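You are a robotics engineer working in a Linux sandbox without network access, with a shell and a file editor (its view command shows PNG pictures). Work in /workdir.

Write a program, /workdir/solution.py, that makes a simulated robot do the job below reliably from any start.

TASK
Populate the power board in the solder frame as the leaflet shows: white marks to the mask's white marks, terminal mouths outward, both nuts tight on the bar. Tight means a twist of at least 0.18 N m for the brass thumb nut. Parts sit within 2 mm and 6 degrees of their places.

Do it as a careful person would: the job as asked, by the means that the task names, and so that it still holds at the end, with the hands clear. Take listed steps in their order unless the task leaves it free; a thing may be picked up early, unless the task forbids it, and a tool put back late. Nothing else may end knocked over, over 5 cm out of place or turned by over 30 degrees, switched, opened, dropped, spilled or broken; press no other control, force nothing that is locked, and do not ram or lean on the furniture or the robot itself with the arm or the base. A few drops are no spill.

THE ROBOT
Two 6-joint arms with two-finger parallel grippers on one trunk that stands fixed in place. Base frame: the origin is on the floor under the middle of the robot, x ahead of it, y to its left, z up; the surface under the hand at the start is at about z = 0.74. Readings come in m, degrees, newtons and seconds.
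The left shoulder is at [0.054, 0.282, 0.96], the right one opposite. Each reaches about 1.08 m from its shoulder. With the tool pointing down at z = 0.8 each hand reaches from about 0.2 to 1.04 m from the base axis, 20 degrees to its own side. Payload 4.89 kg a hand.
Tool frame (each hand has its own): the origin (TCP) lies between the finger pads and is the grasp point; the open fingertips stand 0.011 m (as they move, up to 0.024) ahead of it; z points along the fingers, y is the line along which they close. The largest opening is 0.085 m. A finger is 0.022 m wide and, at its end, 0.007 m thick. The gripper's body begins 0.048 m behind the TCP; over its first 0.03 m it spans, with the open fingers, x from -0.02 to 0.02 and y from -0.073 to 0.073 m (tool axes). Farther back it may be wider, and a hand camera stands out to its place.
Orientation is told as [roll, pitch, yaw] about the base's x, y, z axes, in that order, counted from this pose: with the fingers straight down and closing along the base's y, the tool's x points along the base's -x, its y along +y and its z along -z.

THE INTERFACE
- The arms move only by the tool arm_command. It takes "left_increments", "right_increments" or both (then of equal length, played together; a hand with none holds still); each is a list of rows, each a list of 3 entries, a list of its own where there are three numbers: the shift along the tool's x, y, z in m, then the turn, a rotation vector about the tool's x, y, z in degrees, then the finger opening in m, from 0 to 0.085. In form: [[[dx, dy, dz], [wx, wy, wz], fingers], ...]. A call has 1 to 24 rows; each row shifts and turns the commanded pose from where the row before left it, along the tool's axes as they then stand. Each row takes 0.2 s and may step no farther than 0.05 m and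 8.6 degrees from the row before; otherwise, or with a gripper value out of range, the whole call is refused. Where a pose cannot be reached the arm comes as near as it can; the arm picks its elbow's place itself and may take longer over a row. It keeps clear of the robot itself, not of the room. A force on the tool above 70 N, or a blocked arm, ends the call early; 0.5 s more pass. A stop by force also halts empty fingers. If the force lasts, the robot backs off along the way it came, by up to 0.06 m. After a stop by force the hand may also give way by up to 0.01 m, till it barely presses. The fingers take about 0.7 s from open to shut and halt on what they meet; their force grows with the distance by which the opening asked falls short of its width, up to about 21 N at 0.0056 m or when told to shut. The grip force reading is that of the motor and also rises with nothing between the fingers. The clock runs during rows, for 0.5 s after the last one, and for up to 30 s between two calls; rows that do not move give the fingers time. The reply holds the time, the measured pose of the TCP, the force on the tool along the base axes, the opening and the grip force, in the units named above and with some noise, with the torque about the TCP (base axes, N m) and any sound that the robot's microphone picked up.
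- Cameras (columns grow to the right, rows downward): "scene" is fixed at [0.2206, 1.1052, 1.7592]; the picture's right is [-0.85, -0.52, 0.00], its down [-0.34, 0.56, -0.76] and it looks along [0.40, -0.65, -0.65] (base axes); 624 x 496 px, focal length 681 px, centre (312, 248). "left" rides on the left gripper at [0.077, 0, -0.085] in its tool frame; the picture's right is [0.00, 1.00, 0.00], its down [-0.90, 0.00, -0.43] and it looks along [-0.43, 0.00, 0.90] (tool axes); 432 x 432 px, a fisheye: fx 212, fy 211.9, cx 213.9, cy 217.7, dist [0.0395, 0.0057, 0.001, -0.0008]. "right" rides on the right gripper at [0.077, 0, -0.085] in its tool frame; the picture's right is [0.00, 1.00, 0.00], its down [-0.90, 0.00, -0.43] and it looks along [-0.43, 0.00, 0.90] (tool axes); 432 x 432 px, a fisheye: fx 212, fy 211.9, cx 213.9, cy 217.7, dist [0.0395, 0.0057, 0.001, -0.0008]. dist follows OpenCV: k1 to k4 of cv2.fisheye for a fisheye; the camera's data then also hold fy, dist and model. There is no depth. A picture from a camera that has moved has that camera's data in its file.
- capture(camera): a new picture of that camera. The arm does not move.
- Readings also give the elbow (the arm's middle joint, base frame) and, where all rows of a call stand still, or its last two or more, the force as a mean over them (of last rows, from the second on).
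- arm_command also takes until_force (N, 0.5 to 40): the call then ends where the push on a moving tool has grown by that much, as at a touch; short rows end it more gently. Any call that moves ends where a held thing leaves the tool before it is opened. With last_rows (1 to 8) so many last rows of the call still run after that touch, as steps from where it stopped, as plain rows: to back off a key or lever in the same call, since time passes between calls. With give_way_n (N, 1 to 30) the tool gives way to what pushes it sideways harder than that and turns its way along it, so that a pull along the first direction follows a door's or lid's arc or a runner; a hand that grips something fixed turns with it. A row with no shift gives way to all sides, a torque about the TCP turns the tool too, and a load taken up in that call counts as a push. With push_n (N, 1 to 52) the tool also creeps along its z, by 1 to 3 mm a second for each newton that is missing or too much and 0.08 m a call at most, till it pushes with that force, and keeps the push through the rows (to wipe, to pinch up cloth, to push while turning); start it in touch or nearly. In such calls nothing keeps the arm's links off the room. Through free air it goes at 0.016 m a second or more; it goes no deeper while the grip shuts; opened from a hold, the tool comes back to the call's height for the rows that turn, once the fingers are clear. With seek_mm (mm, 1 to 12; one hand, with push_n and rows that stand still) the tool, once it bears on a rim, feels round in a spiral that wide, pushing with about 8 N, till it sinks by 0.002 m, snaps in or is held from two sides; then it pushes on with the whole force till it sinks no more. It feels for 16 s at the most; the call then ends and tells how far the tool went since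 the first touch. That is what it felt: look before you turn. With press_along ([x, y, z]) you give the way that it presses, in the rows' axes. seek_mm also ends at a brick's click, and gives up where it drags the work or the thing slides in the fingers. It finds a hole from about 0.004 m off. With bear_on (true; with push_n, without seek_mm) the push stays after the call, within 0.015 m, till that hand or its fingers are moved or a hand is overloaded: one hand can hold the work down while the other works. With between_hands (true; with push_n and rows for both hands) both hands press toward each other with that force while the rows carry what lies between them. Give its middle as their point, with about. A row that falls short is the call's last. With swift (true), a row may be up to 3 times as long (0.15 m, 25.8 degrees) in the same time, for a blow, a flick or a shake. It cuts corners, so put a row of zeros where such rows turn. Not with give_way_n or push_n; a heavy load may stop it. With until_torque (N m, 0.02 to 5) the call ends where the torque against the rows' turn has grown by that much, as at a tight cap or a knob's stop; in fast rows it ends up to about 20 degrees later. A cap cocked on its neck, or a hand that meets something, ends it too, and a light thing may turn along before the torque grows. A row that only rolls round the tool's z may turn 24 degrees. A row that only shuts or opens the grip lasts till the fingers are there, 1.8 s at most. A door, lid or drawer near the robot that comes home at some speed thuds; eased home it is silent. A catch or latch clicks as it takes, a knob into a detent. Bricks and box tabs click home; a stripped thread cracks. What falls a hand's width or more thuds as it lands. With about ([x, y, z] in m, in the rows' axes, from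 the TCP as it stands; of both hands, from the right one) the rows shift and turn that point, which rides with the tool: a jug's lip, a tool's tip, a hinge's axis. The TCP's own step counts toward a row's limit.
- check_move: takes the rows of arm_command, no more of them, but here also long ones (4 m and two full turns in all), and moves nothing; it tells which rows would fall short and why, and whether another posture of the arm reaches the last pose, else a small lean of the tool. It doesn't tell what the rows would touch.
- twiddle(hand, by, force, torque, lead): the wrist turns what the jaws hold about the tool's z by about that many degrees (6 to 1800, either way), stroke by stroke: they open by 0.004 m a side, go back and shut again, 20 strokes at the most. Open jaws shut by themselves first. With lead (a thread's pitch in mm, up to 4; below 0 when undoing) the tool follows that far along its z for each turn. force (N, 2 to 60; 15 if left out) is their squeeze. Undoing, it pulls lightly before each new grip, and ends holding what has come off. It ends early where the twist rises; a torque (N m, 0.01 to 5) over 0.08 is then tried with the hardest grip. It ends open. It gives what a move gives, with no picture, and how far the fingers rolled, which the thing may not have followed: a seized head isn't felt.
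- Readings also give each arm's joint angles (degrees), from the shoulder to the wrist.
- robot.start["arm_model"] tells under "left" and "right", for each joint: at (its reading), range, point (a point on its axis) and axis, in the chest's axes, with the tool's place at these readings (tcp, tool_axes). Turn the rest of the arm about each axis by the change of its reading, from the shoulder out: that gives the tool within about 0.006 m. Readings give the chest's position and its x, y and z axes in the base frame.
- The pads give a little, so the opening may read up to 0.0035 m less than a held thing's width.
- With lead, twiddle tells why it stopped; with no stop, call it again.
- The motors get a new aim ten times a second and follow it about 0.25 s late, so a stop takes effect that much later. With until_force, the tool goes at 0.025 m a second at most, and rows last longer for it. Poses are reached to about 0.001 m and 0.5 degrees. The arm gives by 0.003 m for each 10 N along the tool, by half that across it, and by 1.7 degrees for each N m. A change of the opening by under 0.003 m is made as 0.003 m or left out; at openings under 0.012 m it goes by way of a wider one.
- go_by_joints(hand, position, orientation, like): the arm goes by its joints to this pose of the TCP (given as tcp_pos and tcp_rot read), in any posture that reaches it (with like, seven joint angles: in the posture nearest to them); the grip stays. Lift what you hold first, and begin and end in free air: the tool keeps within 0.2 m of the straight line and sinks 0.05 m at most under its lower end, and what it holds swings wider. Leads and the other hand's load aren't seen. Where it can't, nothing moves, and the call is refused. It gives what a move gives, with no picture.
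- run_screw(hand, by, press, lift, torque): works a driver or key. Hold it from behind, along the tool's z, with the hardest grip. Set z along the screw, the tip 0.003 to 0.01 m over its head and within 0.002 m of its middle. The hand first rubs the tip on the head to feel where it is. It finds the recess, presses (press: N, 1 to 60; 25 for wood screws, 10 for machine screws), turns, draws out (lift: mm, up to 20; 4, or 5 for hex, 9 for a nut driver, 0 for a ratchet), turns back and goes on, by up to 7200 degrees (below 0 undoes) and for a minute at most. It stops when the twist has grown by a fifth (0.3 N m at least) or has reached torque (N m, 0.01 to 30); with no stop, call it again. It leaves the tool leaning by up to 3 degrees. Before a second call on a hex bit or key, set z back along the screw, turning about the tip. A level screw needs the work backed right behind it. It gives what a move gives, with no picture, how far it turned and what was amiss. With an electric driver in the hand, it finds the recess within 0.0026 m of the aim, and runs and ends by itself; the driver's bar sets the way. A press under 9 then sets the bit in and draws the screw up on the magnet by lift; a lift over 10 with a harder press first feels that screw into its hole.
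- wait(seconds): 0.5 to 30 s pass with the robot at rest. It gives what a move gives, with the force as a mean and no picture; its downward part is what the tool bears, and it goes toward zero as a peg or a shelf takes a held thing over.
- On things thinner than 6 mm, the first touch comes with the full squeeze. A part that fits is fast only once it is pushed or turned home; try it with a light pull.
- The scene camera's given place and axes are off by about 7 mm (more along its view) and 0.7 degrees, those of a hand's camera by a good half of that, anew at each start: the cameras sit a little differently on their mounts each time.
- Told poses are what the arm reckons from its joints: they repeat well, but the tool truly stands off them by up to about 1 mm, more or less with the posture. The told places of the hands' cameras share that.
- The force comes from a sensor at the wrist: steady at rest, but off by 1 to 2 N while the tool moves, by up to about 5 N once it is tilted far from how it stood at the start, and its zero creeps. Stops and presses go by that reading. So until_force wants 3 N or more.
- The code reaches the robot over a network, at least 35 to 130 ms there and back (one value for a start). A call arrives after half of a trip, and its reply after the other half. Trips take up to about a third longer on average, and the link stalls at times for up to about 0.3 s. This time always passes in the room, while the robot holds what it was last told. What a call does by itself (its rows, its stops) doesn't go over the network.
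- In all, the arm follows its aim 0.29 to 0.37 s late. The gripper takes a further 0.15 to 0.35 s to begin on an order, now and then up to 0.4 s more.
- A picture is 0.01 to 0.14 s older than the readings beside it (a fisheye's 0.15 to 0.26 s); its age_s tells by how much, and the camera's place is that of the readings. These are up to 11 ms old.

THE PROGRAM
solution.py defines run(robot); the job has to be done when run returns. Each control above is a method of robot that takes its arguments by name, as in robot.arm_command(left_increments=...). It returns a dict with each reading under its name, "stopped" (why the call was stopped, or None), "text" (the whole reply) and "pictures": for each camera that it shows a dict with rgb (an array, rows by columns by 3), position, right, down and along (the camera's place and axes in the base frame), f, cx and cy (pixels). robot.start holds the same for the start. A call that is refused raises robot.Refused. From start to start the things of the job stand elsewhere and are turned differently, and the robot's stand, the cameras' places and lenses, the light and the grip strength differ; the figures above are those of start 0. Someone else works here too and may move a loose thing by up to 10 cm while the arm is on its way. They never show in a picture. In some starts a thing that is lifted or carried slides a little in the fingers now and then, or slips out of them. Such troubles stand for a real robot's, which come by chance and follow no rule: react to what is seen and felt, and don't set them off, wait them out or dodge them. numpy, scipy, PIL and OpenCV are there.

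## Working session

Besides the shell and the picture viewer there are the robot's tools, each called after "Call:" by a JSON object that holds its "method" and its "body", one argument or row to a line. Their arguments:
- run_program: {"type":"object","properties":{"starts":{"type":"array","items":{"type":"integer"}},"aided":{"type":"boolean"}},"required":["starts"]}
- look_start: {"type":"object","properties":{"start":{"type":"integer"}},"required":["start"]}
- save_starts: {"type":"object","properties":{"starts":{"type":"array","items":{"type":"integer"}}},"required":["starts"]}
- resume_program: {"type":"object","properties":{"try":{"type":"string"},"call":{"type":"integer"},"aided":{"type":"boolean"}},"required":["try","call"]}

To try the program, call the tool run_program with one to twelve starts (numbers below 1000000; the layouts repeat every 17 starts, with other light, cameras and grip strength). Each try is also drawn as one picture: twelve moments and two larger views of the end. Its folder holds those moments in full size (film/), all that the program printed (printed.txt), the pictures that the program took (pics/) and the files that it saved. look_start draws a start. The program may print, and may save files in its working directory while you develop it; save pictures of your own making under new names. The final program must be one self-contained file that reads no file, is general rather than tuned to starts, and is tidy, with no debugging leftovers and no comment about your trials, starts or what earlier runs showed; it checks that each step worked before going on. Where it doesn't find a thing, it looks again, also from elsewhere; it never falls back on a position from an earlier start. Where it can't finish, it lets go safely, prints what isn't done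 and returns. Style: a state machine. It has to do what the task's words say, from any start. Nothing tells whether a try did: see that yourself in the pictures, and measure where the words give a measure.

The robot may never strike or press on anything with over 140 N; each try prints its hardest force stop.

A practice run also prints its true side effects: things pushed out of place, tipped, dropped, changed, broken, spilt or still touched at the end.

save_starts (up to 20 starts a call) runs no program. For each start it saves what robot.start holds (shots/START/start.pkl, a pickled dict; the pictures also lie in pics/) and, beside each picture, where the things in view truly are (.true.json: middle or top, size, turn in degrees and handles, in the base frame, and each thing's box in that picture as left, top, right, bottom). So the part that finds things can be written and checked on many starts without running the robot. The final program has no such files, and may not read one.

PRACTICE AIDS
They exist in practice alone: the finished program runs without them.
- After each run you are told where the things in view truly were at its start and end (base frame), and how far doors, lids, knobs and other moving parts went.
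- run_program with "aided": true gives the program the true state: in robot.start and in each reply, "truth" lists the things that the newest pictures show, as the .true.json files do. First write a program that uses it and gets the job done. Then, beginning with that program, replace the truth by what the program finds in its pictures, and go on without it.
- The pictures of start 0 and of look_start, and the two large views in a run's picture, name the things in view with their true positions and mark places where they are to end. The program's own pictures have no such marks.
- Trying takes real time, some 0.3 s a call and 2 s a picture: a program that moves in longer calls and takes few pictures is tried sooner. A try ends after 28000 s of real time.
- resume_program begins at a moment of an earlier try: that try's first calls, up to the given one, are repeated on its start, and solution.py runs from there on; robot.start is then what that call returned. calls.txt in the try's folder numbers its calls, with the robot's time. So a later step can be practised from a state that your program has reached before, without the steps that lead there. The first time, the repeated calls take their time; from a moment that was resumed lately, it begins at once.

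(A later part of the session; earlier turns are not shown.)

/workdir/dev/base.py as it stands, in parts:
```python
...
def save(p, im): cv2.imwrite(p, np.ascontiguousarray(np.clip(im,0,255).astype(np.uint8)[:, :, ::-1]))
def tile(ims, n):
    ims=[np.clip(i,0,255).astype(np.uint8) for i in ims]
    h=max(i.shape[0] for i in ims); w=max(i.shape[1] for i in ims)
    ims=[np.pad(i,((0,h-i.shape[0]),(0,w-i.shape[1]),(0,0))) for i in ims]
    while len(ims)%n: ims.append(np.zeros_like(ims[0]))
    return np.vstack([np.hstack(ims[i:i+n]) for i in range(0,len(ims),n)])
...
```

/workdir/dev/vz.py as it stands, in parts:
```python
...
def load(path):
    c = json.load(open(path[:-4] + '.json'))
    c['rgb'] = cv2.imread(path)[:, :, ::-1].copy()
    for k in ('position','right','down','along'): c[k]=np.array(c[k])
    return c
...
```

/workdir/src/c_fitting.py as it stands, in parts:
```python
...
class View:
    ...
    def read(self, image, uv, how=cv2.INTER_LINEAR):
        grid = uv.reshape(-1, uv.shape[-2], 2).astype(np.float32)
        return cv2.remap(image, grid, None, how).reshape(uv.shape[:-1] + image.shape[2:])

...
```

```bash
cd /workdir; cat src/c_fitting.py src/f_arm.py
```

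```text
# ---------------------------------------------------------------- pictures and outline fitting


def hull_order(points):
    return cv2.convexHull(np.asarray(points, np.float32), returnPoints=False).ravel()


def along_loop(corners, step, trim=0.0):
    """Evenly spread points on a closed line, and the line's direction at each."""
    span = np.roll(corners, -1, 0) - corners
    length = np.linalg.norm(span, axis=1)
    ends = np.cumsum(length)
    s = np.arange(step / 2, ends[-1], step)
    k = np.searchsorted(ends, s)
    rest = ends[k] - s
    keep = (length[k] < 4 * trim) | (np.minimum(rest, length[k] - rest) >= trim)
    way = unit(span[k])
    return (corners[k] + way * (length[k] - rest)[:, None])[keep], way[keep]


def hull_seen_from(corners, eye):
    """The corners of a convex body that make up its outline, in order."""
    ahead = unit(corners.mean(0) - eye)
    side = unit(np.cross(ahead, [0.6, 0.48, 0.64] if abs(ahead @ [0.6, 0.48, 0.64]) < 0.9 else X))
    ray = corners - eye
    depth = np.maximum(ray @ ahead, 1e-3)
    return corners[hull_order(1000 * np.c_[ray @ side, ray @ np.cross(ahead, side)] / depth[:, None])]


class Body:
    """A convex body, told by its corners; its edges in a picture are its outline."""

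    def __init__(self, corners, tone=None, step=0.8):
        self.corners, self.tone, self.step = corners * MM, tone, step * MM

    def edges(self, eye):
        points, way = along_loop(hull_seen_from(self.corners, eye), self.step, 1.2 * MM)
        outward = unit(np.cross(way, points - eye))
        return points, way, outward * np.sign(np.sum(outward * (points - self.corners.mean(0)), 1))[:, None]


class Rim:
    """The edge of a plate or of a hole in it; levels are the (outward step, height) of its profile."""

    def __init__(self, outline, levels, tone, hole=False, step=2.5):
        self.points, self.way = along_loop(np.c_[outline, np.zeros(len(outline))] * MM, step * MM, 1.2 * MM)
        self.outward = np.cross(self.way, Z) * (-1 if hole else 1)
        self.levels, self.tone = np.array(levels, float) * MM, tone

    def edges(self, eye):
        ray = eye - self.points - self.levels[0, 1] * Z
        slope = np.sum(ray * self.outward, 1) / np.maximum(ray[:, 2], 1e-3)
        level = self.levels[np.argmax(self.levels[:, 0] - slope[:, None] * self.levels[:, 1], 1)]
        return self.points + self.outward * level[:, :1] + Z * level[:, 1:], self.way, self.outward


def oblong(width, depth, at=(0, 0)):
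    return np.array([[-1, -1], [1, -1], [1, 1], [-1, 1]]) * [width / 2, depth / 2] + at


def circle(diameter, at=(0, 0)):
    return around(np.arange(0, 360, 7.5))[:, :2] * diameter / 2 + at


class View:
    """One picture of a hand camera with its pose, and the part of it that nothing blocks."""

    def __init__(self, picture, mount=np.eye(4)):
        self.rgb = picture["rgb"].astype(np.float32)
        u, _, vt = np.linalg.svd(np.array([picture[k] for k in ("right", "down", "along")], float).T)
        self.told = pose(u @ vt, picture["position"])
        self.focal = np.array([picture["f"], picture["fy"]])
        self.middle = np.array([picture["cx"], picture["cy"]])
        self.bend = np.r_[np.asarray(picture["dist"])[::-1], 1.0]
        self.mount(mount)

    def mount(self, correction):
        self.T = self.told @ correction
        self.eye = self.T[:3, 3]
        self.free = np.zeros(self.rgb.shape[:2], np.uint8)
        cv2.circle(self.free, tuple(np.round(self.middle).astype(int)), int(self.focal[0] * 1.08), 1, -1)
        self.free[:4] = self.free[-4:] = self.free[:, :4] = self.free[:, -4:] = 0

    def pixels(self, Q):
        """Where points given in the camera's frame show."""
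        r = np.hypot(Q[..., 0], Q[..., 1]) + 1e-12
        off = np.minimum(np.arctan2(r, Q[..., 2]), 1.9)
        return self.middle + self.focal * Q[..., :2] * (off * np.polyval(self.bend, off * off) / r)[..., None]

    def project(self, points):
        return self.pixels(put(inv(self.T), points))

    def cover(self, corners, margin=2):
        """Mark the pixels of a convex body as blocked."""
        if put(inv(self.T), corners)[:, 2].max() > 0.005:
            rim = self.project(along_loop(hull_seen_from(corners, self.eye), 1.5 * MM)[0])
            rim = [np.round(rim * 8).astype(np.int32)]
            cv2.fillPoly(self.free, rim, 0, shift=3)
            cv2.polylines(self.free, rim, True, 0, 2 * margin + 1, shift=3)

    def read(self, image, uv, how=cv2.INTER_LINEAR):
        grid = uv.reshape(-1, uv.shape[-2], 2).astype(np.float32)
        return cv2.remap(image, grid, None, how).reshape(uv.shape[:-1] + image.shape[2:])

    def clear(self, uv):
        return self.read(self.free, uv, cv2.INTER_NEAREST) > 0

    def find_edges(self, T, piece, reach):
        """Search across each model edge for the picture's edge: (points, normals, offsets, number sought)."""
        points, way, outward = piece.edges(put(inv(T), self.eye))
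        uv = self.project(put(T, points))
        along = unit(self.project(put(T, points + 1e-4 * way)) - uv)
        normal = along[:, ::-1] * [1, -1]
        normal *= np.sign(np.sum(normal * (self.project(put(T, points + 1e-4 * outward)) - uv), 1))[:, None]
        s = np.arange(-reach - 1, reach + 1.01, 0.5)
        line = uv[:, None] + s[:, None] * normal[:, None]
        colours = sum(self.read(self.rgb, line + k * along[:, None], cv2.INTER_CUBIC) for k in (-1, 0, 1)) / 3
        change = colours[:, :-2] - colours[:, 2:]
        rise = np.linalg.norm(change, axis=2) if piece.tone is None else change @ unit(np.array(piece.tone))
        inner = rise[:, 1:-1]
        peaks = inner * (inner >= rise[:, :-2]) * (inner >= rise[:, 2:]) * self.clear(line)[:, 2:-2]
        best = np.argmax(peaks * np.exp(-0.7 * (s[2:-2] / reach) ** 2), 1)
        rows = np.arange(len(best))
        a, b, c = rise[rows, best], rise[rows, best + 1], rise[rows, best + 2]
        offset = s[best + 2] + 0.25 * np.clip((a - c) / np.minimum(a - 2 * b + c, -1e-6), -1, 1)
        seen = self.clear(uv)
        ok = seen & (peaks[rows, best] > 7)
        return points[ok], normal[ok], (np.sum(normal * uv, 1) + offset)[ok], int(seen.sum())


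def fit_outline(views, pieces, place, spread, reaches_px=(5, 3, 2, 1.5), mount=None):
    """Fit parameters so that the model's edges meet the pictures' edges.

    place(x, k) is the model's pose for view k and spread the prior deviation of each parameter;
    mount(x), if given, is the camera's correction. Returns x and the share of edge points that agree.
    """
    spread = np.asarray(spread, float)
    x, share = np.zeros(len(spread)), 0.0

    def camera(view, x):
        return view.T if mount is None else view.told @ mount(x)

    def misfit(x):
        return np.concatenate([np.sum(view.pixels(put(inv(camera(view, x)) @ place(x, k), points)) * normal, 1) - level
                               for k, (view, (points, normal, level)) in enumerate(zip(views, found))])

    for reach in reaches_px:
        found, sought = [], 0
        for k, view in enumerate(views):
            T = view.T @ inv(camera(view, x)) @ place(x, k)
            hits = [view.find_edges(T, piece, reach) for piece in pieces]
            found.append([np.concatenate([hit[i] for hit in hits]) for i in range(3)])
            sought += sum(hit[3] for hit in hits)
        r = misfit(x)
        if len(r) < 8:
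            return x, 0.0
        slope = np.stack([(misfit(x + 1e-5 * e) - r) / 1e-5 for e in np.eye(len(x))], 1)
        step = np.zeros(len(x))
        for width in np.geomspace(0.6 * reach, max(0.2 * reach, 0.4), 8):
            weight = 0.7 / (1 + ((r + slope @ step) / width) ** 2) ** 2 / width ** 2
            step = -np.linalg.solve(slope.T @ (weight[:, None] * slope) + np.diag(spread ** -2.0),
                                    slope.T @ (weight * r) + x * spread ** -2.0)
        x = x + step
        share = np.sum(abs(misfit(x)) < 0.7) / max(sought, 1)
    return x, share


# ---------------------------------------------------------------- moving an arm

TABLE = 0.74
SAFE = TABLE + 0.072
ROW_STEP, ROW_TURN, ROWS = 0.046, 8.2, 24


def between(A, B, share):
    spin = cv2.Rodrigues(A[:3, :3].T @ B[:3, :3])[0].ravel()
    return pose(A[:3, :3] @ cv2.Rodrigues(spin * share)[0], A[:3, 3] + share * (B[:3, 3] - A[:3, 3]))


def raised(T, height):
    return shift(0, 0, height) @ T


def heading_of(side, T):
    across = posture(side, T)["across"] * [1, 1 if side == "left" else -1, 1]
    return np.degrees(np.arctan2(-across[0], across[1]))


def wrist_rotation(side, heading, nod, swing, roll):
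    """The tool's rotation for these joint values (the inverse of posture)."""
    across = around(heading + 90.0)
    nod, swing, roll = np.radians([nod, swing, roll])
    link = around(float(heading)) * np.cos(nod) + Z * np.sin(nod)
    z = np.cross(across, link) * np.cos(swing) + across * np.sin(swing)
    x = -link * np.cos(roll) + np.cross(z, link) * np.sin(roll)
    mirror = np.array([1, 1 if side == "left" else -1, 1])
    return axes(np.cross(z * mirror, x * mirror), z * mirror)[:3, :3]


def within_reach(side, T, spare=0.004):
    """The pose (or stack of poses), drawn in toward the shoulder as far as the arm needs."""
    T = T.copy()
    hip = HIP * [1, 1 if side == "left" else -1, 1]
    for _ in range(3):
        q = posture(side, T)
        T[..., :3, 3] -= unit((q["centre"] - hip) * [1, 1, 0]) * np.maximum(spare - q["spare"], 0)[..., None]
    return T


class Arm:
    """One arm with its gripper and camera. Moves are sent as steps from the measured pose."""

    def __init__(self, robot, side):
        self.robot, self.side = robot, side
        self.mount = np.eye(4)
        self.opening = WIDEST
        self.load = np.zeros((0, 3))
        self.note(robot.start)

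    def note(self, reply):
        key = self.side + "_"
        self.T = tool_pose(reply[key + "tcp_pos"], reply[key + "tcp_rot"])
        self.force = np.array(reply[key + "contact_force"])
        self.torque = np.array(reply[key + "wrist_torque"])
        self.gap = reply[key + "finger_gap"]
        self.stopped, self.text = reply["stopped"], reply["text"]

    def send(self, poses, still=0, **options):
        """Go through these poses; False if the robot ended the move early."""
        rows, last = [], self.T
        for T in poses:
            step = inv(last) @ T
            rows.append([step[:3, 3].tolist(), np.degrees(cv2.Rodrigues(step[:3, :3])[0].ravel()).tolist(),
                         float(self.opening)])
            last = T
        rows += [[[0.0] * 3, [0.0] * 3, float(self.opening)]] * still
        for first in range(0, len(rows), ROWS):
            self.note(self.robot.arm_command(**{self.side + "_increments": rows[first:first + ROWS]}, **options))
            if self.stopped:
                return False
        return True

    def follow(self, corners, step=ROW_STEP, swing=ROW_TURN, **options):
        poses, last = [], self.T
        for T in corners:
            n = int(max(apart(last, T) / step, angle_between(last, T) / swing)) + 1
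            poses += [between(last, T, (k + 1) / n) for k in range(n)]
            last = T
        return self.send(poses, **options)

    def line(self, T, **options):
        return self.follow([T], **options)

    def settle(self, T, tolerance=0.25 * MM):
        """Go straight to a pose, then take out what the arm is left short of it."""
        for _ in range(4):
            if apart(self.T, T) < tolerance and angle_between(self.T, T) < 600 * tolerance:
                break
            if not self.line(T, step=0.02, still=1):
                return False
        return True

    def fingers(self, opening):
        self.opening = float(np.clip(opening, 0, WIDEST))
        self.send([], still=2)

    def corners(self):
        return np.vstack(gripper_pieces(self.opening if not len(self.load) else self.gap) + [self.load])

    def route(self, goal, floor=SAFE):
        """Poses from here to the goal: up, across above the floor within the wrist's range, and down."""
        corners = self.corners()

        def clear(T):
            return within_reach(self.side, raised(T, max(floor - put(T, corners)[:, 2].min(), 0)))

        start, end = clear(self.T), clear(goal)
        joints = [np.array([heading_of(self.side, T)] + [posture(self.side, T)[k] for k in ("nod", "swing", "roll")])
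                  for T in (start, end)]
        swing = joints[1] - joints[0]
        n = int(max(apart(start, end) / (0.9 * ROW_STEP), 1.1 * angle_between(start, end) / ROW_TURN,
                    1.1 * np.linalg.norm([*swing[1:3], swing[3] + swing[0]]) / ROW_TURN)) + 1
        across = [clear(pose(wrist_rotation(self.side, *(joints[0] + s * swing)), between(start, end, s)[:3, 3]))
                  for s in np.arange(1, n) / n]
        way = [start] * (apart(start, self.T) > MM) + across + [end] * (apart(end, goal) > MM) + [goal]
        return way

    def travel(self, goal, floor=SAFE, **options):
        return self.follow(self.route(goal, floor), **options)
```

```bash
cd /workdir; cat dev/base.py dev/exp1.py dev/cal1.py
```

```text
import glob, pickle, sys, json, time
for _f in sorted(glob.glob('/workdir/src/[a-y]_*.py')): exec(compile(open(_f).read(), _f, 'exec'))
np.set_printoptions(precision=3,suppress=True,linewidth=170)
def save(p, im): cv2.imwrite(p, np.ascontiguousarray(np.clip(im,0,255).astype(np.uint8)[:, :, ::-1]))
def tile(ims, n):
    ims=[np.clip(i,0,255).astype(np.uint8) for i in ims]
    h=max(i.shape[0] for i in ims); w=max(i.shape[1] for i in ims)
    ims=[np.pad(i,((0,h-i.shape[0]),(0,w-i.shape[1]),(0,0))) for i in ims]
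    while len(ims)%n: ims.append(np.zeros_like(ims[0]))
    return np.vstack([np.hstack(ims[i:i+n]) for i in range(0,len(ims),n)])
def ortho(v,T,w,h,res):
    u,vv=np.meshgrid((np.arange(w)-(w-1)/2)*res,-(np.arange(h)-(h-1)/2)*res)
    return v.read(v.rgb,v.project(put(T,np.stack([u,vv,0*u],-1))),cv2.INTER_CUBIC)
def zoom(v,at,size=0.06,n=300,things=(),marks=(),free=False,text=None):
    """virtual pinhole crop; things = [(T,pieces)]"""
    at=np.array(at,float); a=unit(at-v.eye); up=Z if abs(a[2])<0.97 else X
    ex=unit(np.cross(a,up)); ey=np.cross(a,ex); res=size/n
    u,w=np.meshgrid((np.arange(n)-(n-1)/2)*res,(np.arange(n)-(n-1)/2)*res)
    uv=v.project(at+u[...,None]*ex+w[...,None]*ey); im=v.read(v.rgb,uv,cv2.INTER_CUBIC)
    if free: im[~v.clear(uv)]=im[~v.clear(uv)]*0.7+[0,0,70]
    im=np.clip(im,0,255).astype(np.uint8).copy(); D=np.linalg.norm(at-v.eye)
    def px(P): q=P-v.eye; return np.c_[q@ex,q@ey]/(q@a)[:,None]*D/res+(n-1)/2
    for T,pcs in things:
        for p in pcs:
            for q in px(put(T,p.edges(put(inv(T),v.eye))[0])): cv2.circle(im,(int(q[0]*8),int(q[1]*8)),5,(0,255,0),-1,cv2.LINE_AA,3)
    if len(marks):
        for q in px(np.array(marks)): cv2.circle(im,(int(q[0]*8),int(q[1]*8)),16,(255,0,255),1,cv2.LINE_AA,3)
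    if text: cv2.putText(im,text,(3,12),0,0.4,(255,255,0),1,cv2.LINE_AA)
    return im
def own(c,he,gap=0.085):
    v=View(c,he); tool=v.told@inv(pose(LENS_AXES,LENS))
    for p in gripper_pieces(gap)[:9]: v.cover(put(tool,p))
    return v
exec(open('/workdir/dev/base.py').read())
heL,heR,Tb,Tm=pickle.load(open('/workdir/dev/cal0.pkl','rb')); TT=pickle.load(open('/workdir/dev/TT0.pkl','rb'))
def err(a,T): e=inv(T)@a.T; return '%s %s'%((a.T[:3,3]-T[:3,3])*1000,np.degrees(cv2.Rodrigues(e[:3,:3])[0].ravel()).round(2))
def st(a,tag=''): print(tag,a.side,(a.T[:3,3]*1000).round(1),'f',a.force,'t',a.torque,'gap %.1f'%(a.gap*1000),(a.stopped or '')[:150],[l for l in a.text.split('\n') if 'sound' in l or 'hear' in l])
PICS=[]
def snap(a,tag):
    c=a.robot.capture(camera=a.side)['pictures'][a.side]; c['tag']=tag; c['T']=a.T; c['gap']=a.gap; c['side']=a.side; PICS.append(c); pickle.dump(PICS,open('pics.pkl','wb')); return c
def grasp(tip,y,tilt,gap,down=-Z):
    T=axes(np.array(y,float),np.array(down,float),tip)@turn(Y,tilt); return T@shift(0,0,-tip_reach(gap))
def run(robot):
    L,R=Arm(robot,'left'),Arm(robot,'right')
    for T in (tool_pose([.7,.3,.9],[0,0,0]),tool_pose([.93,.3,.82],[0,0,120]),tool_pose([.9,.15,.82],[10,-20,-60])):
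        L.travel(T); print(err(L,T),posture('left',T)['spare'])
        for k in range(4): L.line(T,still=1); print('   ',err(L,T))
    for k in range(4): T=shift(0.0003,0,0)@T; L.line(T); print('small',err(L,T))
    for k in range(3): T=shift(0,0,-0.005)@T; L.line(T,step=0.002); print('down',err(L,T))
    # handover of the big cap, right -> left
    P=TT['big']; zc=P[:3,2]; y=unit(np.cross(zc,Z)); dn=np.cross(zc,y); dn*=-np.sign(dn[2])
    y=-y if np.cross(y,dn)@zc>0 else y
    G=grasp(P[:3,3]+zc*(-0.0175+0.015-0.011)+dn*0.007,y,0,0.025,dn)
    R.opening=0.036; R.travel(raised(G,0.03)); R.settle(raised(G,0.03)); R.line(G,until_force=4); st(R,'down'); R.settle(G)
    R.fingers(0); st(R,'shut'); print(R.text); inA=inv(R.T)@P; R.line(raised(R.T,0.06)); st(R,'up'); snap(R,'inA')
    s=np.sqrt(.5); H=np.array([0.68,0,0.92])
    A=axes(np.cross([0,s,-s],[0,-s,-s]),np.array([0,s,-s]),H); R.travel(A); R.settle(A); P=R.T@inA; print(P)
    for yb in (X,np.array([0,s,-s])):
        B=grasp(P[:3,3]+P[:3,2]*(0.0175-0.017),unit(np.cross(P[:3,2],np.cross(yb,P[:3,2]))),0,0.025,-P[:3,2])
        if not reaches('left',B): B=B@turn(Z,180)
        print(posture('left',B)['roll'])
        L.opening=0.036; pre=B@shift(0,0,-0.04)
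        if yb is X: L.travel(B@shift(0,0,-0.1))
        else: L.line(L.T@shift(0,0,-0.06)); L.travel(B@shift(0,0,-0.08))
        L.settle(pre); st(L,'pre'); snap(L,'pre'); snap(R,'preA')
        L.line(B,until_force=4); st(L,'in'); print(err(L,B)); L.settle(B); print(err(L,B)); st(L); snap(L,'in'); snap(R,'inA'); robot.capture(camera='scene')
    L.fingers(0); st(L,'shut'); R.fingers(0.036); st(R,'open'); R.line(R.T@shift(0,0,-0.06)); st(R,'back'); L.send([],still=2); st(L); snap(L,'inB'); snap(R,'seeB')
    R.travel(tool_pose([.55,-.4,1.0],[0,0,0]))
    L.travel(tool_pose([.75,.39,.85],[0,0,0])); snap(L,'inB2')
exec(open('/workdir/dev/eng.py').read())
from scipy.optimize import least_squares
V=pickle.load(open('dev/views1.pkl','rb'))
def run(name,T0,w,h,feat,thick):
    vs=[View(c) for c in V[name]]
    x=np.zeros(14)
    P,D=rect(w,h,0)
    for it,L in enumerate((14,10,6,4,3,2,2)):
        T=T0@twist(x[6:12]); M=[]
        for v in vs:
            v.T=v.told@twist(x[:6])
            ok,n,c,b=edges(v,T,P,D,L,feat); ok&=b>np.median(b)*0.5
            out=np.cross(D,Z); away=((put(inv(T),v.T[:3,3])-P)*out).sum(1)<0
            Q=P-np.outer(~away,[0,0,thick])
            M.append((Q[ok],n[ok],c[ok],out[ok]))
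        def f(x,each=False):
            T=T0@twist(x[6:12])
            r=[(v.pix(put(inv(v.told@twist(x[:6]))@T,Q+x[12]*o))*n).sum(1)-c for v,(Q,n,c,o) in zip(vs,M)]
            return r if each else np.r_[np.concatenate(r),x[13],x[8]*10]
        x=least_squares(f,x,loss='cauchy',f_scale=max(0.3,L/5),x_scale=1e-3).x
    print(name,'he',x[:3]*1000,np.degrees(x[3:6]),'obj',x[6:9]*1000,np.degrees(x[9:12]),'grow',x[12]*1000)
    T=T0@twist(x[6:12])
    for v,(Q,n,c,o),r,cc in zip(vs,M,f(x,True),V[name]):
        g=lambda e:(v.pix(put(inv(v.T)@T@twist([e[0],e[1],e[2],0,0,e[3]]),Q+x[12]*o))*n).sum(1)-c
        s=least_squares(g,np.zeros(4),loss='cauchy',f_scale=0.3,x_scale=1e-3)
        print(len(r),'med %.2f -> %.2f'%(np.median(abs(r)),np.median(abs(s.fun))),T[:3,:3]@s.x[:3]*1000,'%.2f'%np.degrees(s.x[3]),cc['tcp'][2])
    return twist(x[:6]),T
heL,Tb=run('board',flat(0.962,0.515,0.7416,-155),0.2,0.128,lambda p:p[...,0],0.0016)
heR,Tm=run('mask',flat(0.94,-0.222,0.745,-91),0.23,0.136,lambda p:p[...,2],0.005)
pickle.dump((heL,heR,Tb,Tm),open('dev/cal0.pkl','wb'))
```

View /workdir/start0/pics/000_scene.png

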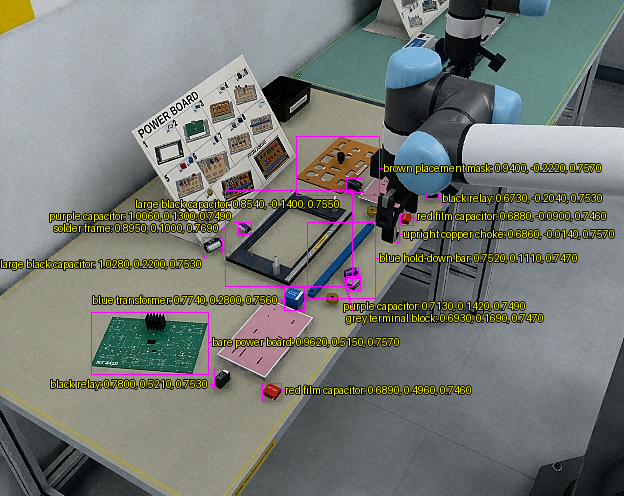

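```bash
cd /workdir; cat shots/0/pics/*scene*.true.json | head -c 5000; ls shots/0 shots/0/pics; head -60 runs/005_start0/printed.txt; ls runs/005_start0
```

```text
{"time_s": 0.0, "things": [{"name": "solder frame", "centre": [0.895, 0.1, 0.769], "size": [0.284, 0.168, 0.059], "yaw": -90.0, "tilt": 0, "foot_top_z": [0.74, 0.799], "box": [225, 190, 352, 286]}, {"name": "blue transformer", "centre": [0.774, 0.28, 0.756], "size": [0.033, 0.028, 0.032], "yaw": 3.0, "tilt": 0, "foot_top_z": [0.74, 0.771], "box": [284, 287, 304, 310]}, {"name": "large black capacitor", "centre": [1.028, 0.22, 0.753], "size": [0.025, 0.025, 0.04], "yaw": -20.0, "tilt": 90, "foot_top_z": [0.737, 0.768], "box": [203, 237, 222, 253]}, {"name": "large black capacitor", "centre": [0.854, -0.14, 0.755], "size": [0.025, 0.025, 0.04], "yaw": 88.0, "tilt": 81, "foot_top_z": [0.737, 0.772], "box": [346, 178, 363, 192]}, {"name": "upright copper choke", "centre": [0.686, -0.014, 0.757], "size": [0.026, 0.017, 0.035], "yaw": 98.0, "tilt": 0, "foot_top_z": [0.74, 0.775], "box": [395, 227, 399, 242]}, {"name": "red film capacitor", "centre": [0.688, -0.09, 0.746], "size": [0.027, 0.012, 0.026], "yaw": 99.0, "tilt": 90, "foot_top_z": [0.74, 0.752], "box": [400, 213, 413, 225]}, {"name": "red film capacitor", "centre": [0.689, 0.496, 0.746], "size": [0.027, 0.012, 0.026], "yaw": -1.0, "tilt": 90, "foot_top_z": [0.74, 0.752], "box": [262, 383, 281, 401]}, {"name": "purple capacitor", "centre": [1.006, 0.13, 0.749], "size": [0.018, 0.018, 0.032], "yaw": -106.0, "tilt": 90, "foot_top_z": [0.738, 0.76], "box": [238, 222, 251, 234]}, {"name": "purple capacitor", "centre": [0.713, 0.142, 0.749], "size": [0.018, 0.018, 0.032], "yaw": 148.0, "tilt": 90, "foot_top_z": [0.74, 0.758], "box": [343, 267, 358, 278]}, {"name":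 "black relay", "centre": [0.78, 0.521, 0.753], "size": [0.029, 0.014, 0.026], "yaw": 84.0, "tilt": 0, "foot_top_z": [0.74, 0.766], "box": [214, 369, 231, 389]}, {"name": "black relay", "centre": [0.673, -0.204, 0.753], "size": [0.029, 0.014, 0.026], "yaw": -149.0, "tilt": 0, "foot_top_z": [0.74, 0.766], "box": [426, 193, 438, 199]}, {"name": "grey terminal block", "centre": [0.693, 0.169, 0.747], "size": [0.024, 0.015, 0.026], "yaw": 85.0, "tilt": 90, "foot_top_z": [0.74, 0.755], "box": [346, 276, 360, 290]}, {"name": "grey terminal block", "centre": [0.716, -0.344, 0.747], "size": [0.024, 0.015, 0.026], "yaw": 84.0, "tilt": 90, "foot_top_z": [0.74, 0.755]}, {"name": "bare power board", "centre": [0.962, 0.515, 0.757], "size": [0.2, 0.128, 0.034], "yaw": -155.0, "tilt": 0, "foot_top_z": [0.74, 0.774], "box": [91, 312, 208, 374]}, {"name": "brown placement mask", "centre": [0.94, -0.222, 0.757], "size": [0.23, 0.136, 0.035], "yaw": -91.0, "tilt": 0, "foot_top_z": [0.74, 0.775], "box": [296, 136, 379, 195]}, {"name": "blue hold-down bar", "centre": [0.752, 0.111, 0.747], "size": [0.274, 0.016, 0.014], "yaw": -91.0, "tilt": 0, "foot_top_z": [0.74, 0.754], "box": [307, 222, 375, 298]}]}shots/0:
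pics
start.pkl

shots/0/pics:
000_left.json
000_left.png
000_left.true.json
000_right.json
000_right.png
000_right.true.json
000_scene.json
000_scene.png
000_scene.true.json
[ 0.1 -0.1  0.6] [0.  0.2 0. ] 0.24979206969801282
    [0.1 0.  0.3] [0. 0. 0.]
    [ 0.2  0.1 -0.9] [0. 0. 0.]
    [-0.6  0.8  0. ] [0. 0. 0.]
    [ 0.2 -0.2  0.1] [0. 0. 0.]
[0.3 0.1 1.2] [ 0.1  0.3 -0. ] 0.042301854375180525
    [-0.2 -0.9  0.1] [ 0.2 -0.2  0. ]
    [0.3 0.6 0.4] [ 0.2 -0.2  0. ]
    [ 0.   0.2 -0.6] [-0.3  0.3  0. ]
    [-0.1 -0.1  0.3] [ 0.2 -0.2  0. ]
[-0.3 -0.9  0.5] [ 0.13  0.13 -0.17] 0.12643130371439482
    [0.8 0.  0.3] [ 0.13  0.13 -0.17]
    [ 0.2  0.8 -0.5] [-0.13 -0.48  0.39]
    [-0.7  0.   0.4] [ 0.1   0.15 -0.26]
    [ 0.  -0.9 -0.3] [ 0.13  0.13 -0.17]
small [0.1 0.5 0.6] [-0.13  0.02  0.48]
small [ 0.2  0.  -0.3] [ 0.06  0.06 -0.37]
small [-0.2 -0.1 -0.3] [-0.2  -0.05  0.28]
small [ 0.3  0.4 -0.2] [ 0.23 -0.02  0.09]
down [ 0.  -0.7  0.4] [ 0.06  0.06 -0.37]
down [-0.6  0.1  0.4] [-0.2  -0.05  0.28]
down [ 0.1  0.2 -0.4] [ 0.06  0.06 -0.37]
down right [ 841.  -139.7  769.7] f [0.3 0.1 1.2] t [-0.01  0.06  0.  ] gap 36.0  []
shut right [ 841.  -139.8  770.8] f [0.5 0.  0.5] t [0.01 0.11 0.  ] gap 24.8  []
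clock: 47.3
left_tcp_pos: [0.9014, 0.1501, 0.8044]
left_tcp_rot: [9.8, -20.0, -59.6]
left_contact_force: [0.9, -2.4, -0.7]
left_mean force: [1.01, -2.42, -0.92]
left_wrist_torque: [0.31, 0.14, 0.09]
left_finger_gap: 0.0852
left_grip_force: 0.2
left_joint angles: [6.4, 56.4, 0.0, 64.5, 140.9, 80.3, -49.8]
left_elbow: [0.4109, 0.374, 1.195]
right_tcp_pos: [0.841, -0.1398, 0.7708]
right_tcp_rot: [-0.1, -7.5, -0.6]
right_contact_force: [0.5, 0.0, 0.5]
right_mean force: [0.54, -0.21, 0.44]
right_wrist_torque: [0.01, 0.11, 0.0]
right_finger_gap: 0.0248
right_grip_force: 20.9
right_joint angles: [10.9, 56.0, 0.0, 64.6, 128.0, 91.6, 11.4]
right_elbow: [0.4051, -0.3461, 1.198]
right joints allow a turn about the tool's z of: [160.0, -180.0]
chest position: [-0.0002, -0.0001, 0.96]
chest axes: [[1.0, 0.0, 0.0], [0.0, 1.0, 0.0], [0.0, 0.0, 1.0]]
up right [ 840.3 -140.2  830. ] f [ 0.7  0.1 -0.6] t [-0.04  0.1  -0.02] gap 24.8  []
[[-0.952  0.306 -0.001  0.68 ]
 [-0.217 -0.675  0.705  0.022]
 [ 0.215  0.672  0.709  0.916]
 [ 0.     0.     0.     1.   ]]
-80.30215758057054
pre left [679.5  67.6 961.5] f [-0.3 -1.8 -2.1] t [0.   0.01 0.03] gap 36.0  []
in left [680.1  39.6 933.9] f [ 0.  -2.1 -2.4] t [-0.01  0.03  0.04] gap 36.0  []
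[ 0.318 -0.126  0.339] [ 0.1  -0.03  0.14]
[ 0.418 -0.326  0.439] [ 0.1  -0.03  0.14]
 left [680.2  39.4 934. ] f [-0.3 -2.2 -2.2] t [0.03 0.01 0.04] gap 36.0  []
9.697979226314693
pre left [678.9  67.6 962.3] f [ 0.4 -1.7 -2.5] t [-0.03  0.05 -0.02] gap 36.0  []
in left [680.2  39.8 933.8] f [ 0.  -1.6 -1.8] t [0.   0.03 0.03] gap 36.0  []
calls.txt
film
film.png
pics
pics.pkl
printed.txt
solution.py
```

```bash
cd /workdir; cat > /tmp/a.py <<'E'
exec(open('/workdir/dev/base.py').read())
P=pickle.load(open('runs/005_start0/pics.pkl','rb'))
ims=[]
for c in P:
    im=c['rgb'].copy(); cv2.putText(im,c['tag']+' '+c['side'],(5,15),0,0.5,(255,255,0),1); ims.append(im)
print(len(ims)); save('v/a.png',tile(ims,4))
E
python3 /tmp/a.py; ls v | head -80
```

```text
12
a.png
b.png
leaf.png
m0.png
m1.png
m2.png
m3.png
s0_left.png
s0_right.png
s0_scene.png
```

View /workdir/v/a.png

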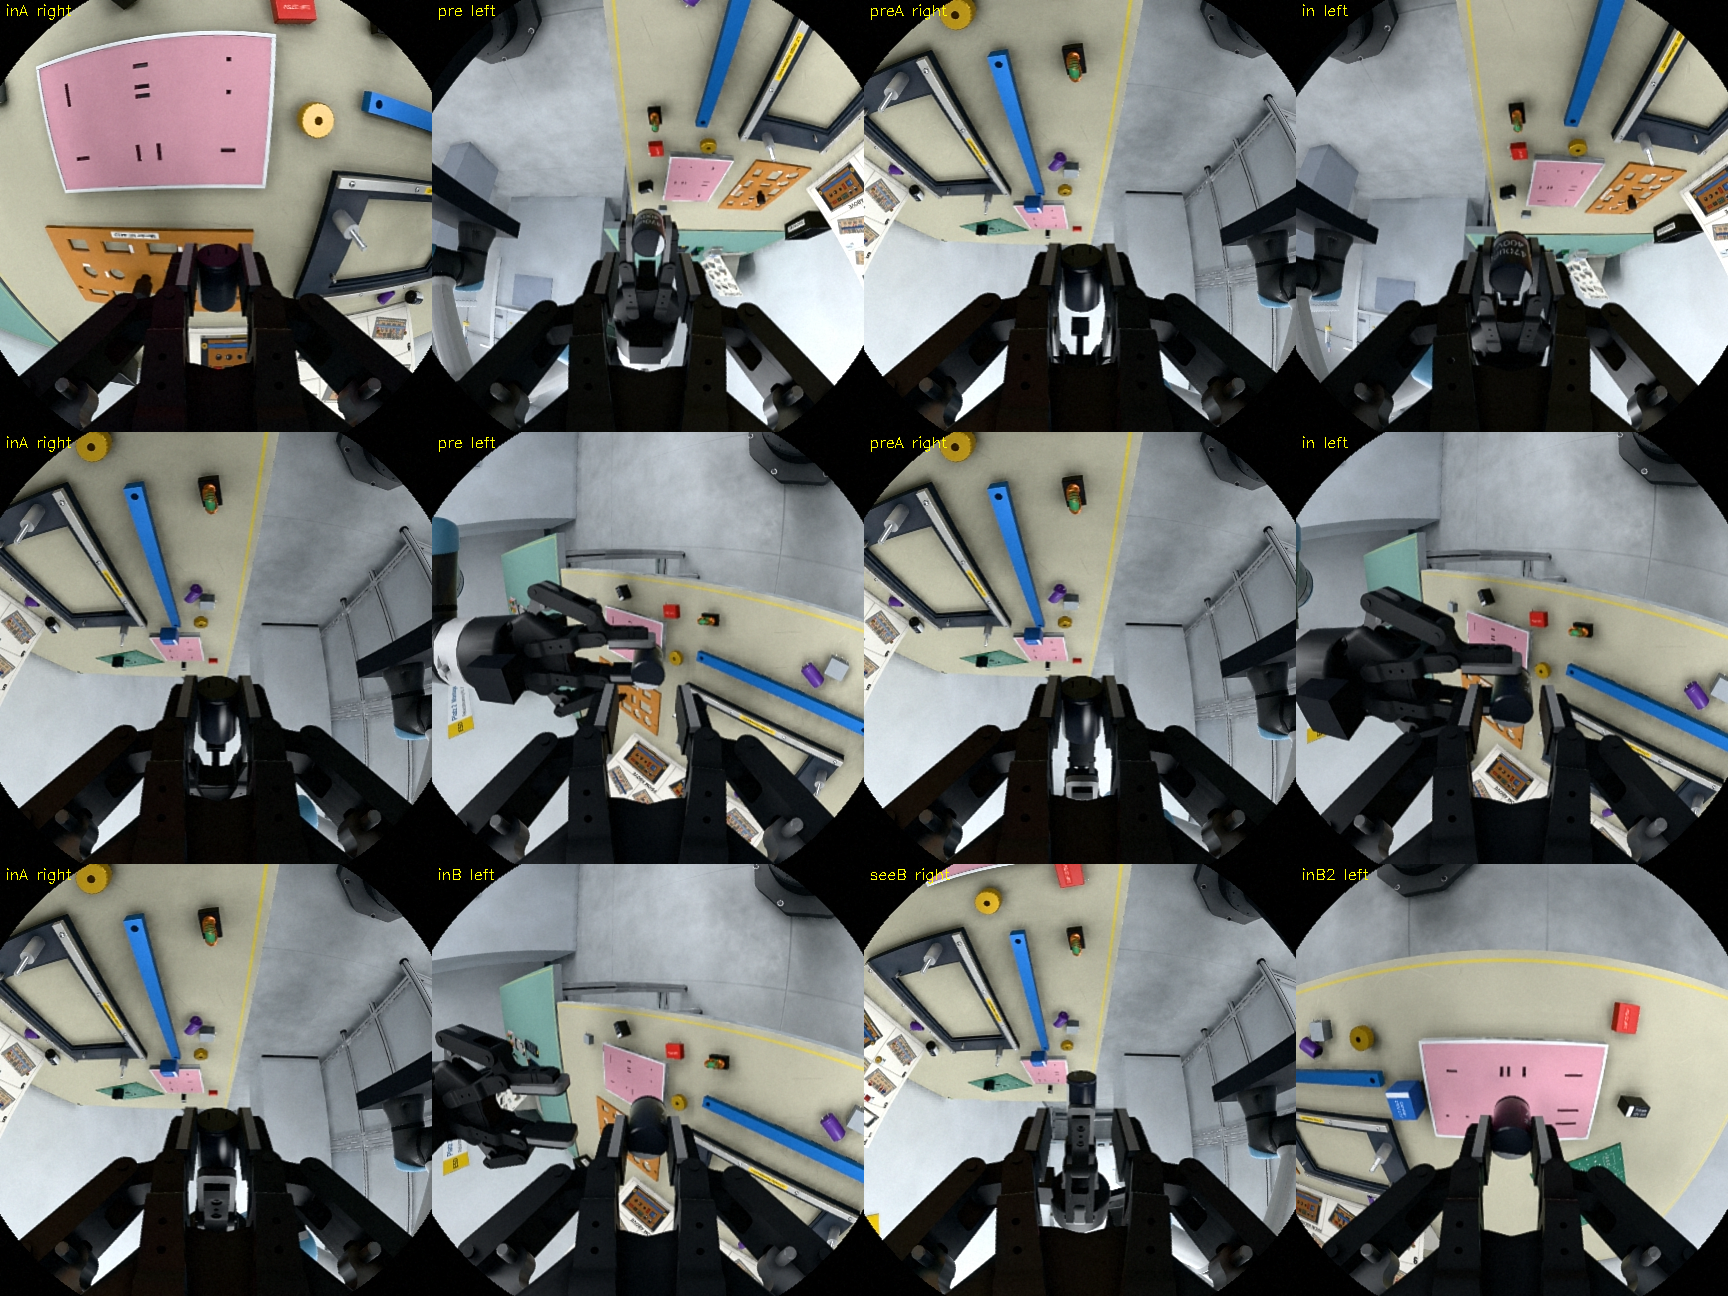

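View /workdir/v/leaf.png

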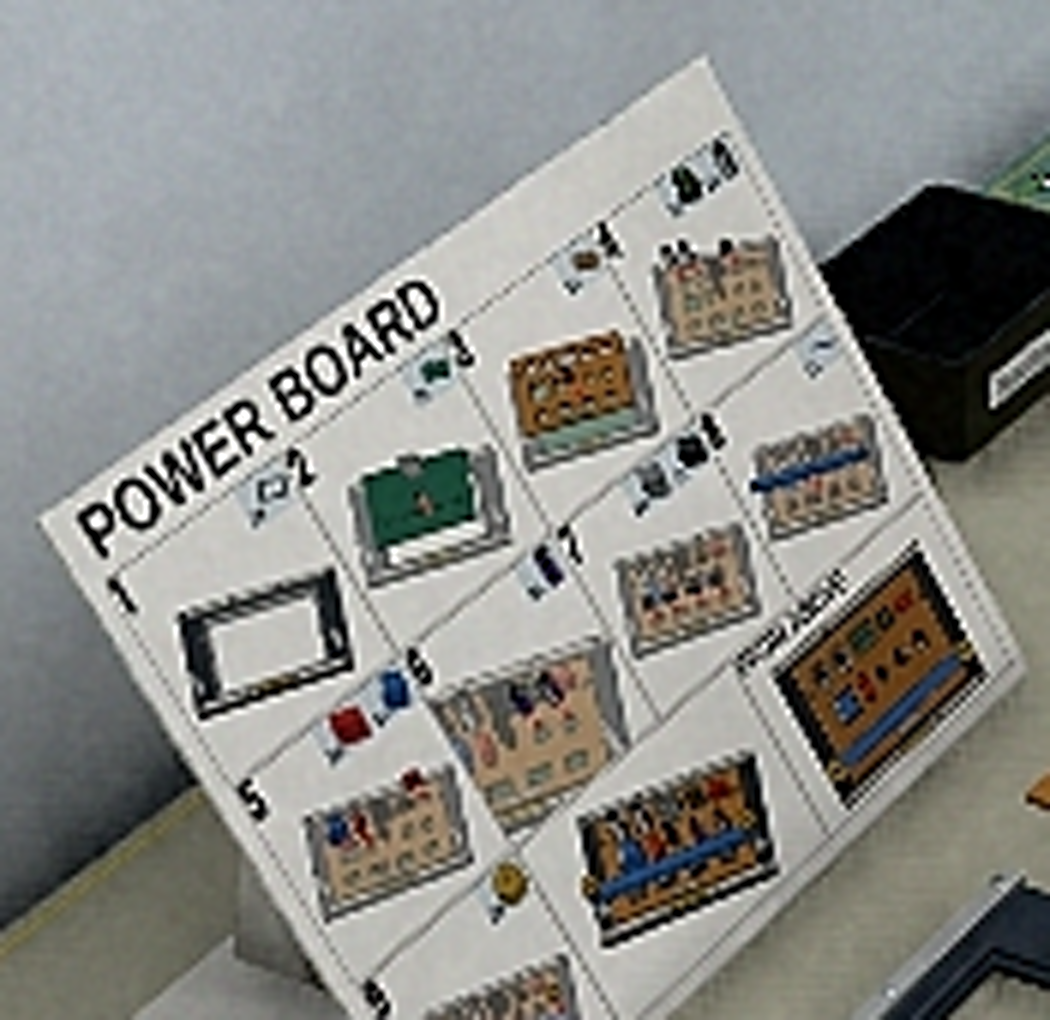

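```bash
cd /workdir; cat dev/meas3.py dev/meas4.py dev/meas1.py; python3 - <<'E'
import pickle
for f in ('dev/views0.pkl','dev/views1.pkl'):
    V=pickle.load(open(f,'rb'))
    print({k:len(v) for k,v in V.items()}); k=list(V)[0]; print(V[k][0].keys())
E
```

```text
exec(open('/workdir/dev/base.py').read())
from scipy.optimize import least_squares
V=pickle.load(open('dev/views1.pkl','rb')); V0=pickle.load(open('dev/views0.pkl','rb'))
heL,heR,Tb,Tm=pickle.load(open('dev/cal0.pkl','rb'))
ims=[]
for i,g in ((0,0.085),(2,0.025),(3,0.012)):
    v=own(V['own'][i],heR,g); im=v.rgb.copy(); im=255*(im/255)**.6; im[v.free==0]=im[v.free==0]*0.7+[0,0,70]; ims.append(cv2.resize(im,(500,500)))
for nm,i in (('gx',0),('gx',2),('gy',2)):
    c=V[nm][i]; v=View(c,heL); p,R,g=c['other']
    for pc in gripper_pieces(g): v.cover(put(pose(R,p),pc),0)
    v.rgb=255*(v.rgb/255)**.6
    ims.append(zoom(v,p-0.05*R[:,2],0.2,500,free=True))
save('v/a.png',tile(ims,3))
def bx(w,d,h): return block((-w/2,w/2),(-d/2,d/2),(-h/2,h/2))
def dims(name,he,T0,mk,d0,fixed=()):
    vs=[own(c,he) for c in V0[name]]; d=np.array(d0,float); T=T0
    for reach in (6,4,3,2,1.5,1.5):
        x,sh=fit_outline(vs,[Body(mk(*d))],lambda x,k:T@twist(x),[.003]*3+[.1]*3,(reach,)); T=T@twist(x)
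        if reach>3: continue
        H=[v.find_edges(T,Body(mk(*d)),reach) for v in vs]
        ext=np.ptp(mk(*d),axis=0)
        def f(y):
            sc=np.ptp(mk(*(d+y[6:]*1000)),axis=0)/ext
            return np.concatenate([(v.project(put(T@twist(y[:6]),P*sc))*n).sum(1)-c for v,(P,n,c,_) in zip(vs,H)])
        y=least_squares(f,np.zeros(6+len(d)),loss='cauchy',f_scale=0.3,x_scale=1e-3).x; T=T@twist(y[:6]); d=d+y[6:]*1000
    print(name,d.round(2),'centre',T[:3,3]*1000,'share %.2f'%sh,'z',T[:3,2],'x',T[:3,0]); return [zoom(v,T[:3,3],0.05,250,[(T,[Body(mk(*d))])]) for v in vs],T
ims=[];TT={}
cyl=lambda d,h:drum(d/2,-h/2,h/2,48)
for a in [('relay',heL,flat(.78,.521,.755,84),bx,(29,14,22)),('trafo',heL,flat(.774,.28,.758,3),bx,(33,28,27.5)),
  ('film',heL,flat(.689,.494,.746,-1)@turn(X,90),bx,(27,12,22)),('term',heL,flat(.695,.169,.7475,85)@turn(X,90),bx,(24,15,22)),
  ('purple',heL,flat(.714,.1435,.749,148)@turn(X,90),cyl,(18,28)),('big',heR,flat(.856,-.14,.755,88)@turn(X,81),cyl,(25,36))]:
    i,TT[a[0]]=dims(*a); ims+=i
pickle.dump(TT,open('dev/TT0.pkl','wb'))
save('v/b.png',tile(ims,5))
exec(open('/workdir/dev/base.py').read())
from scipy.optimize import least_squares
V=pickle.load(open('dev/views1.pkl','rb')); V0=pickle.load(open('dev/views0.pkl','rb'))
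heL,heR,Tb,Tm=pickle.load(open('dev/cal0.pkl','rb'))
def bx(w,d,h): return block((-w/2,w/2),(-d/2,d/2),(-h/2,h/2))
cyl=lambda d,h:drum(d/2,-h/2,h/2,48)
def dims(name,vs,T0,mk,d0,ref=np.eye(4),reaches=(4,3,2,1.5,1.5),size=0.05,rot=1e-4):
    d=np.array(d0,float); T=T0
    for reach in reaches:
        x,sh=fit_outline(vs,[Body(mk(*d))],lambda x,k:T@twist(x),[.003]*3+[rot]*3,(reach,)); T=T@twist(x)
        if reach>3: continue
        H=[v.find_edges(T,Body(mk(*d)),reach) for v in vs]
        ext=np.ptp(mk(*d),axis=0)
        def f(y):
            sc=np.ptp(mk(*(d+y[3:]*1000)),axis=0)/ext
            return np.concatenate([(v.project(put(T@shift(y[:3]),P*sc))*n).sum(1)-c for v,(P,n,c,_) in zip(vs,H)]+[y*100])
        y=least_squares(f,np.zeros(3+len(d)),loss='cauchy',f_scale=0.3,x_scale=1e-3).x; T=T@shift(y[:3]); d=d+y[3:]*1000
    c=(inv(ref)@T)[:3,3]*1000
    print(name,d.round(2),'centre',c,'z %.1f..%.1f'%(c[2]-d[-1]/2,c[2]+d[-1]/2),'share %.2f'%sh,'yaw %.1f'%yaw_of(T)); return [zoom(v,T[:3,3],size,250,[(T,[Body(mk(*d))])]) for v in vs[:6]]
vf=[own(c,heL) for c in V0['frame']]
T=flat(.895,.1,.74,-90)
dark=(-1,-1,-1); light=(1,1,1)
for name,p,lv in [('window',lambda d:Rim(oblong(192+2*d[0],120+2*d[1]),[(0,0),(0,8+d[2])],dark,True),0),
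                  ('rails',lambda d:[Rim(oblong(284+2*d[0],10+d[1],(0,s*79)),[(0,19+d[2])],light) for s in(1,-1)],0)]:
    best=[]
    for d in [(a,b,c) for a in(-.5,0,.5) for b in(-.5,0,.5) for c in(-1,0,1,2)]:
        pc=p(d); pc=pc if isinstance(pc,list) else [pc]
        x,sh=fit_outline(vf,pc,lambda x,k:T@twist(x),[.003]*3+[1e-4,1e-4,.03],(3,2,1.5))
        r=np.concatenate([(v.project(put(T@twist(x),P))*n).sum(1)-c for v in vf for q in pc for P,n,c,_ in [v.find_edges(T@twist(x),q,1.5)]])
        best.append((np.mean(np.minimum(abs(r),.7)),d,sh,x))
    best.sort(key=lambda b:b[0])
    for b in best[:3]: print(name,'%.3f'%b[0],b[1],'%.2f'%b[2],b[3][:3]*1000,np.degrees(b[3][5]).round(2))
    if name=='window': Tf=T@twist(best[0][3])
ims=[]
for s in(-1,1):
    ims+=dims('post',vf,Tf@shift(s*.128,-.044,.0245),cyl,(15,23),Tf)[:5]
    dims('stud',vf,Tf@shift(s*.128,-.044,.048),cyl,(5,22),Tf,(2,2,1.5))
    dims('pin',vf,Tf@shift(s*.108,.036,.0175),cyl,(4,9),Tf,(2,2,1.5))
ims+=dims('sink',[own(c,heL) for c in V['board']],Tb@shift(0,.044,.016),bx,(35,21,32),Tb,size=.07)[:5]
ims+=dims('knob',[own(c,heR) for c in V['mask']],Tm@shift(0,0,.02),cyl,(18,20),Tm)[:5]
ims+=dims('nut',[own(c,heL) for c in V0['nut']],flat(.714,.2415,.751,0),cyl,(26,10),reaches=(8,6,4,3,2,1.5))
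ims+=dims('choke',[own(c,heL) for c in V0['choke']],flat(.686,-.014,.7485,98),bx,(26,17,8),rot=.03)
save('v/a.png',tile(ims,5))
vb=[own(c,heL) for c in V0['frame'][3:]+V0['nut']+V0['purple']+V0['choke']+V0['trafo']]
dims('bar',vb,flat(.752,.111,.749,-91),bx,(274,16,10),rot=.03)
Tbar=flat(.752,.111,.754,-91)
vo=own(V['own'][0],heR)
save('v/b.png',np.vstack([ortho(v,Tbar,1500,200,0.0002) for v in (vo,vb[0],vb[1],vb[3],vb[5],vb[8],vb[15])]))
exec(open('/workdir/dev/eng.py').read())
from scipy.optimize import least_squares
V=pickle.load(open('dev/views1.pkl','rb')); V0=pickle.load(open('dev/views0.pkl','rb'))
heL,heR,Tb,Tm=pickle.load(open('dev/cal0.pkl','rb'))
vm=[View(c,heR) for c in V['mask']+V0['mask']]; vb=[View(c,heL) for c in V['board']+V0['board']]
def med(vs,T,w,h,res): return np.median([v.ortho(T,w,h,res) for v in vs],axis=0)
def grid(im,res):
    im=np.clip(im,0,255).astype(np.uint8).copy(); h,w=im.shape[:2]
    for k in range(-30,31):
        for kk in range(-30,31):
            cv2.circle(im,(int(round((w-1)/2+k*0.01/res)),int(round((h-1)/2+kk*0.01/res))),2 if (k%5==0 and kk%5==0) else 1,(255,0,255),-1)
    return im
a=med(vm,Tm,1201,701,0.0002); b=med(vb,Tb,1201,701,0.0002)
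save('v/a.png',np.vstack([grid(a,0.0002),grid(b,0.0002)]))
# pads
g=cv2.GaussianBlur(b.sum(2),(0,0),2.5)-cv2.GaussianBlur(b.sum(2),(0,0),6)
pk=(g==cv2.erode(g,np.ones((15,15))))&(g<-45)
for y,x in zip(*np.where(pk)): print('(%.1f,%.1f)'%((x-600)*.2,(350-y)*.2),end=' ')
print()
# windows: lower edge, where brown meets table
W={'big1':(-80,44,26,0),'big2':(-43,44,26,0),'sink':(0,44,38,23),'choke':(43,43,27,17),'filmA':(80,43,27,13),'trafo':(-70,0,34,29),'filmB':(-30,0,13,27),'p1':(38,0,19,0),'p2':(76,0,19,0),'t1':(-76,-44,25,16),'r1':(-26,-44,30,15),'r2':(26,-44,30,15),'t2':(76,-44,25,16),'h1':(-109,36,5,0),'h2':(109,36,5,0)}
for k,(cx,cy,w,h) in W.items():
    def model(x,z):
        if h: 
            P,D=rect(w*MM,h*MM,0,step=0.001,trim=0.003); P=P*[x[2]/w,x[3]/h,1]
        else: an=np.arange(0,360,10.); P=around(an)*x[2]*MM/2; D=around(an+90)
        return P+[x[0]*MM,x[1]*MM,z],D
    x=np.array([cx,cy,w,h,-3.])
    for L in(3,2,1.5):
        M=[]
        for v in vm:
            P,D=model(x,x[4]*MM); out=np.cross(D,Z); e=unit(put(inv(Tm),v.T[:3,3])-P); s=(e*out).sum(1)
            ok,n,c,b=edges(v,Tm,P,-D,L,lambda p:p[...,2]-0.6*p[...,0]); ok&=(b>np.median(b)*0.5)&(s<0.1); M.append((ok,n,c))
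        f=lambda x:np.concatenate([((v.project(put(Tm,model(x,x[4]*MM)[0]))*n).sum(1)-c)[ok] for v,(ok,n,c) in zip(vm,M)])
        s=least_squares(f,x,loss='cauchy',f_scale=0.3); x=s.x
    print(k,x.round(2),'%.2f'%np.median(abs(s.fun)))
{'frame': 5, 'board': 3, 'relay': 5, 'film': 5, 'trafo': 5, 'nut': 5, 'term': 5, 'purple': 5, 'choke': 5, 'foamL': 1, 'mask': 4, 'foamR': 1, 'big': 5, 'term2': 5}
dict_keys(['position', 'right', 'down', 'along', 'f', 'cx', 'cy', 'fy', 'dist', 'model', 'age_s', 'rgb'])
{'board': 12, 'mask': 11, 'gx': 5, 'own': 5, 'scene': 2, 'gy': 5}
dict_keys(['position', 'right', 'down', 'along', 'f', 'cx', 'cy', 'fy', 'dist', 'model', 'age_s', 'rgb', 'tcp'])
```

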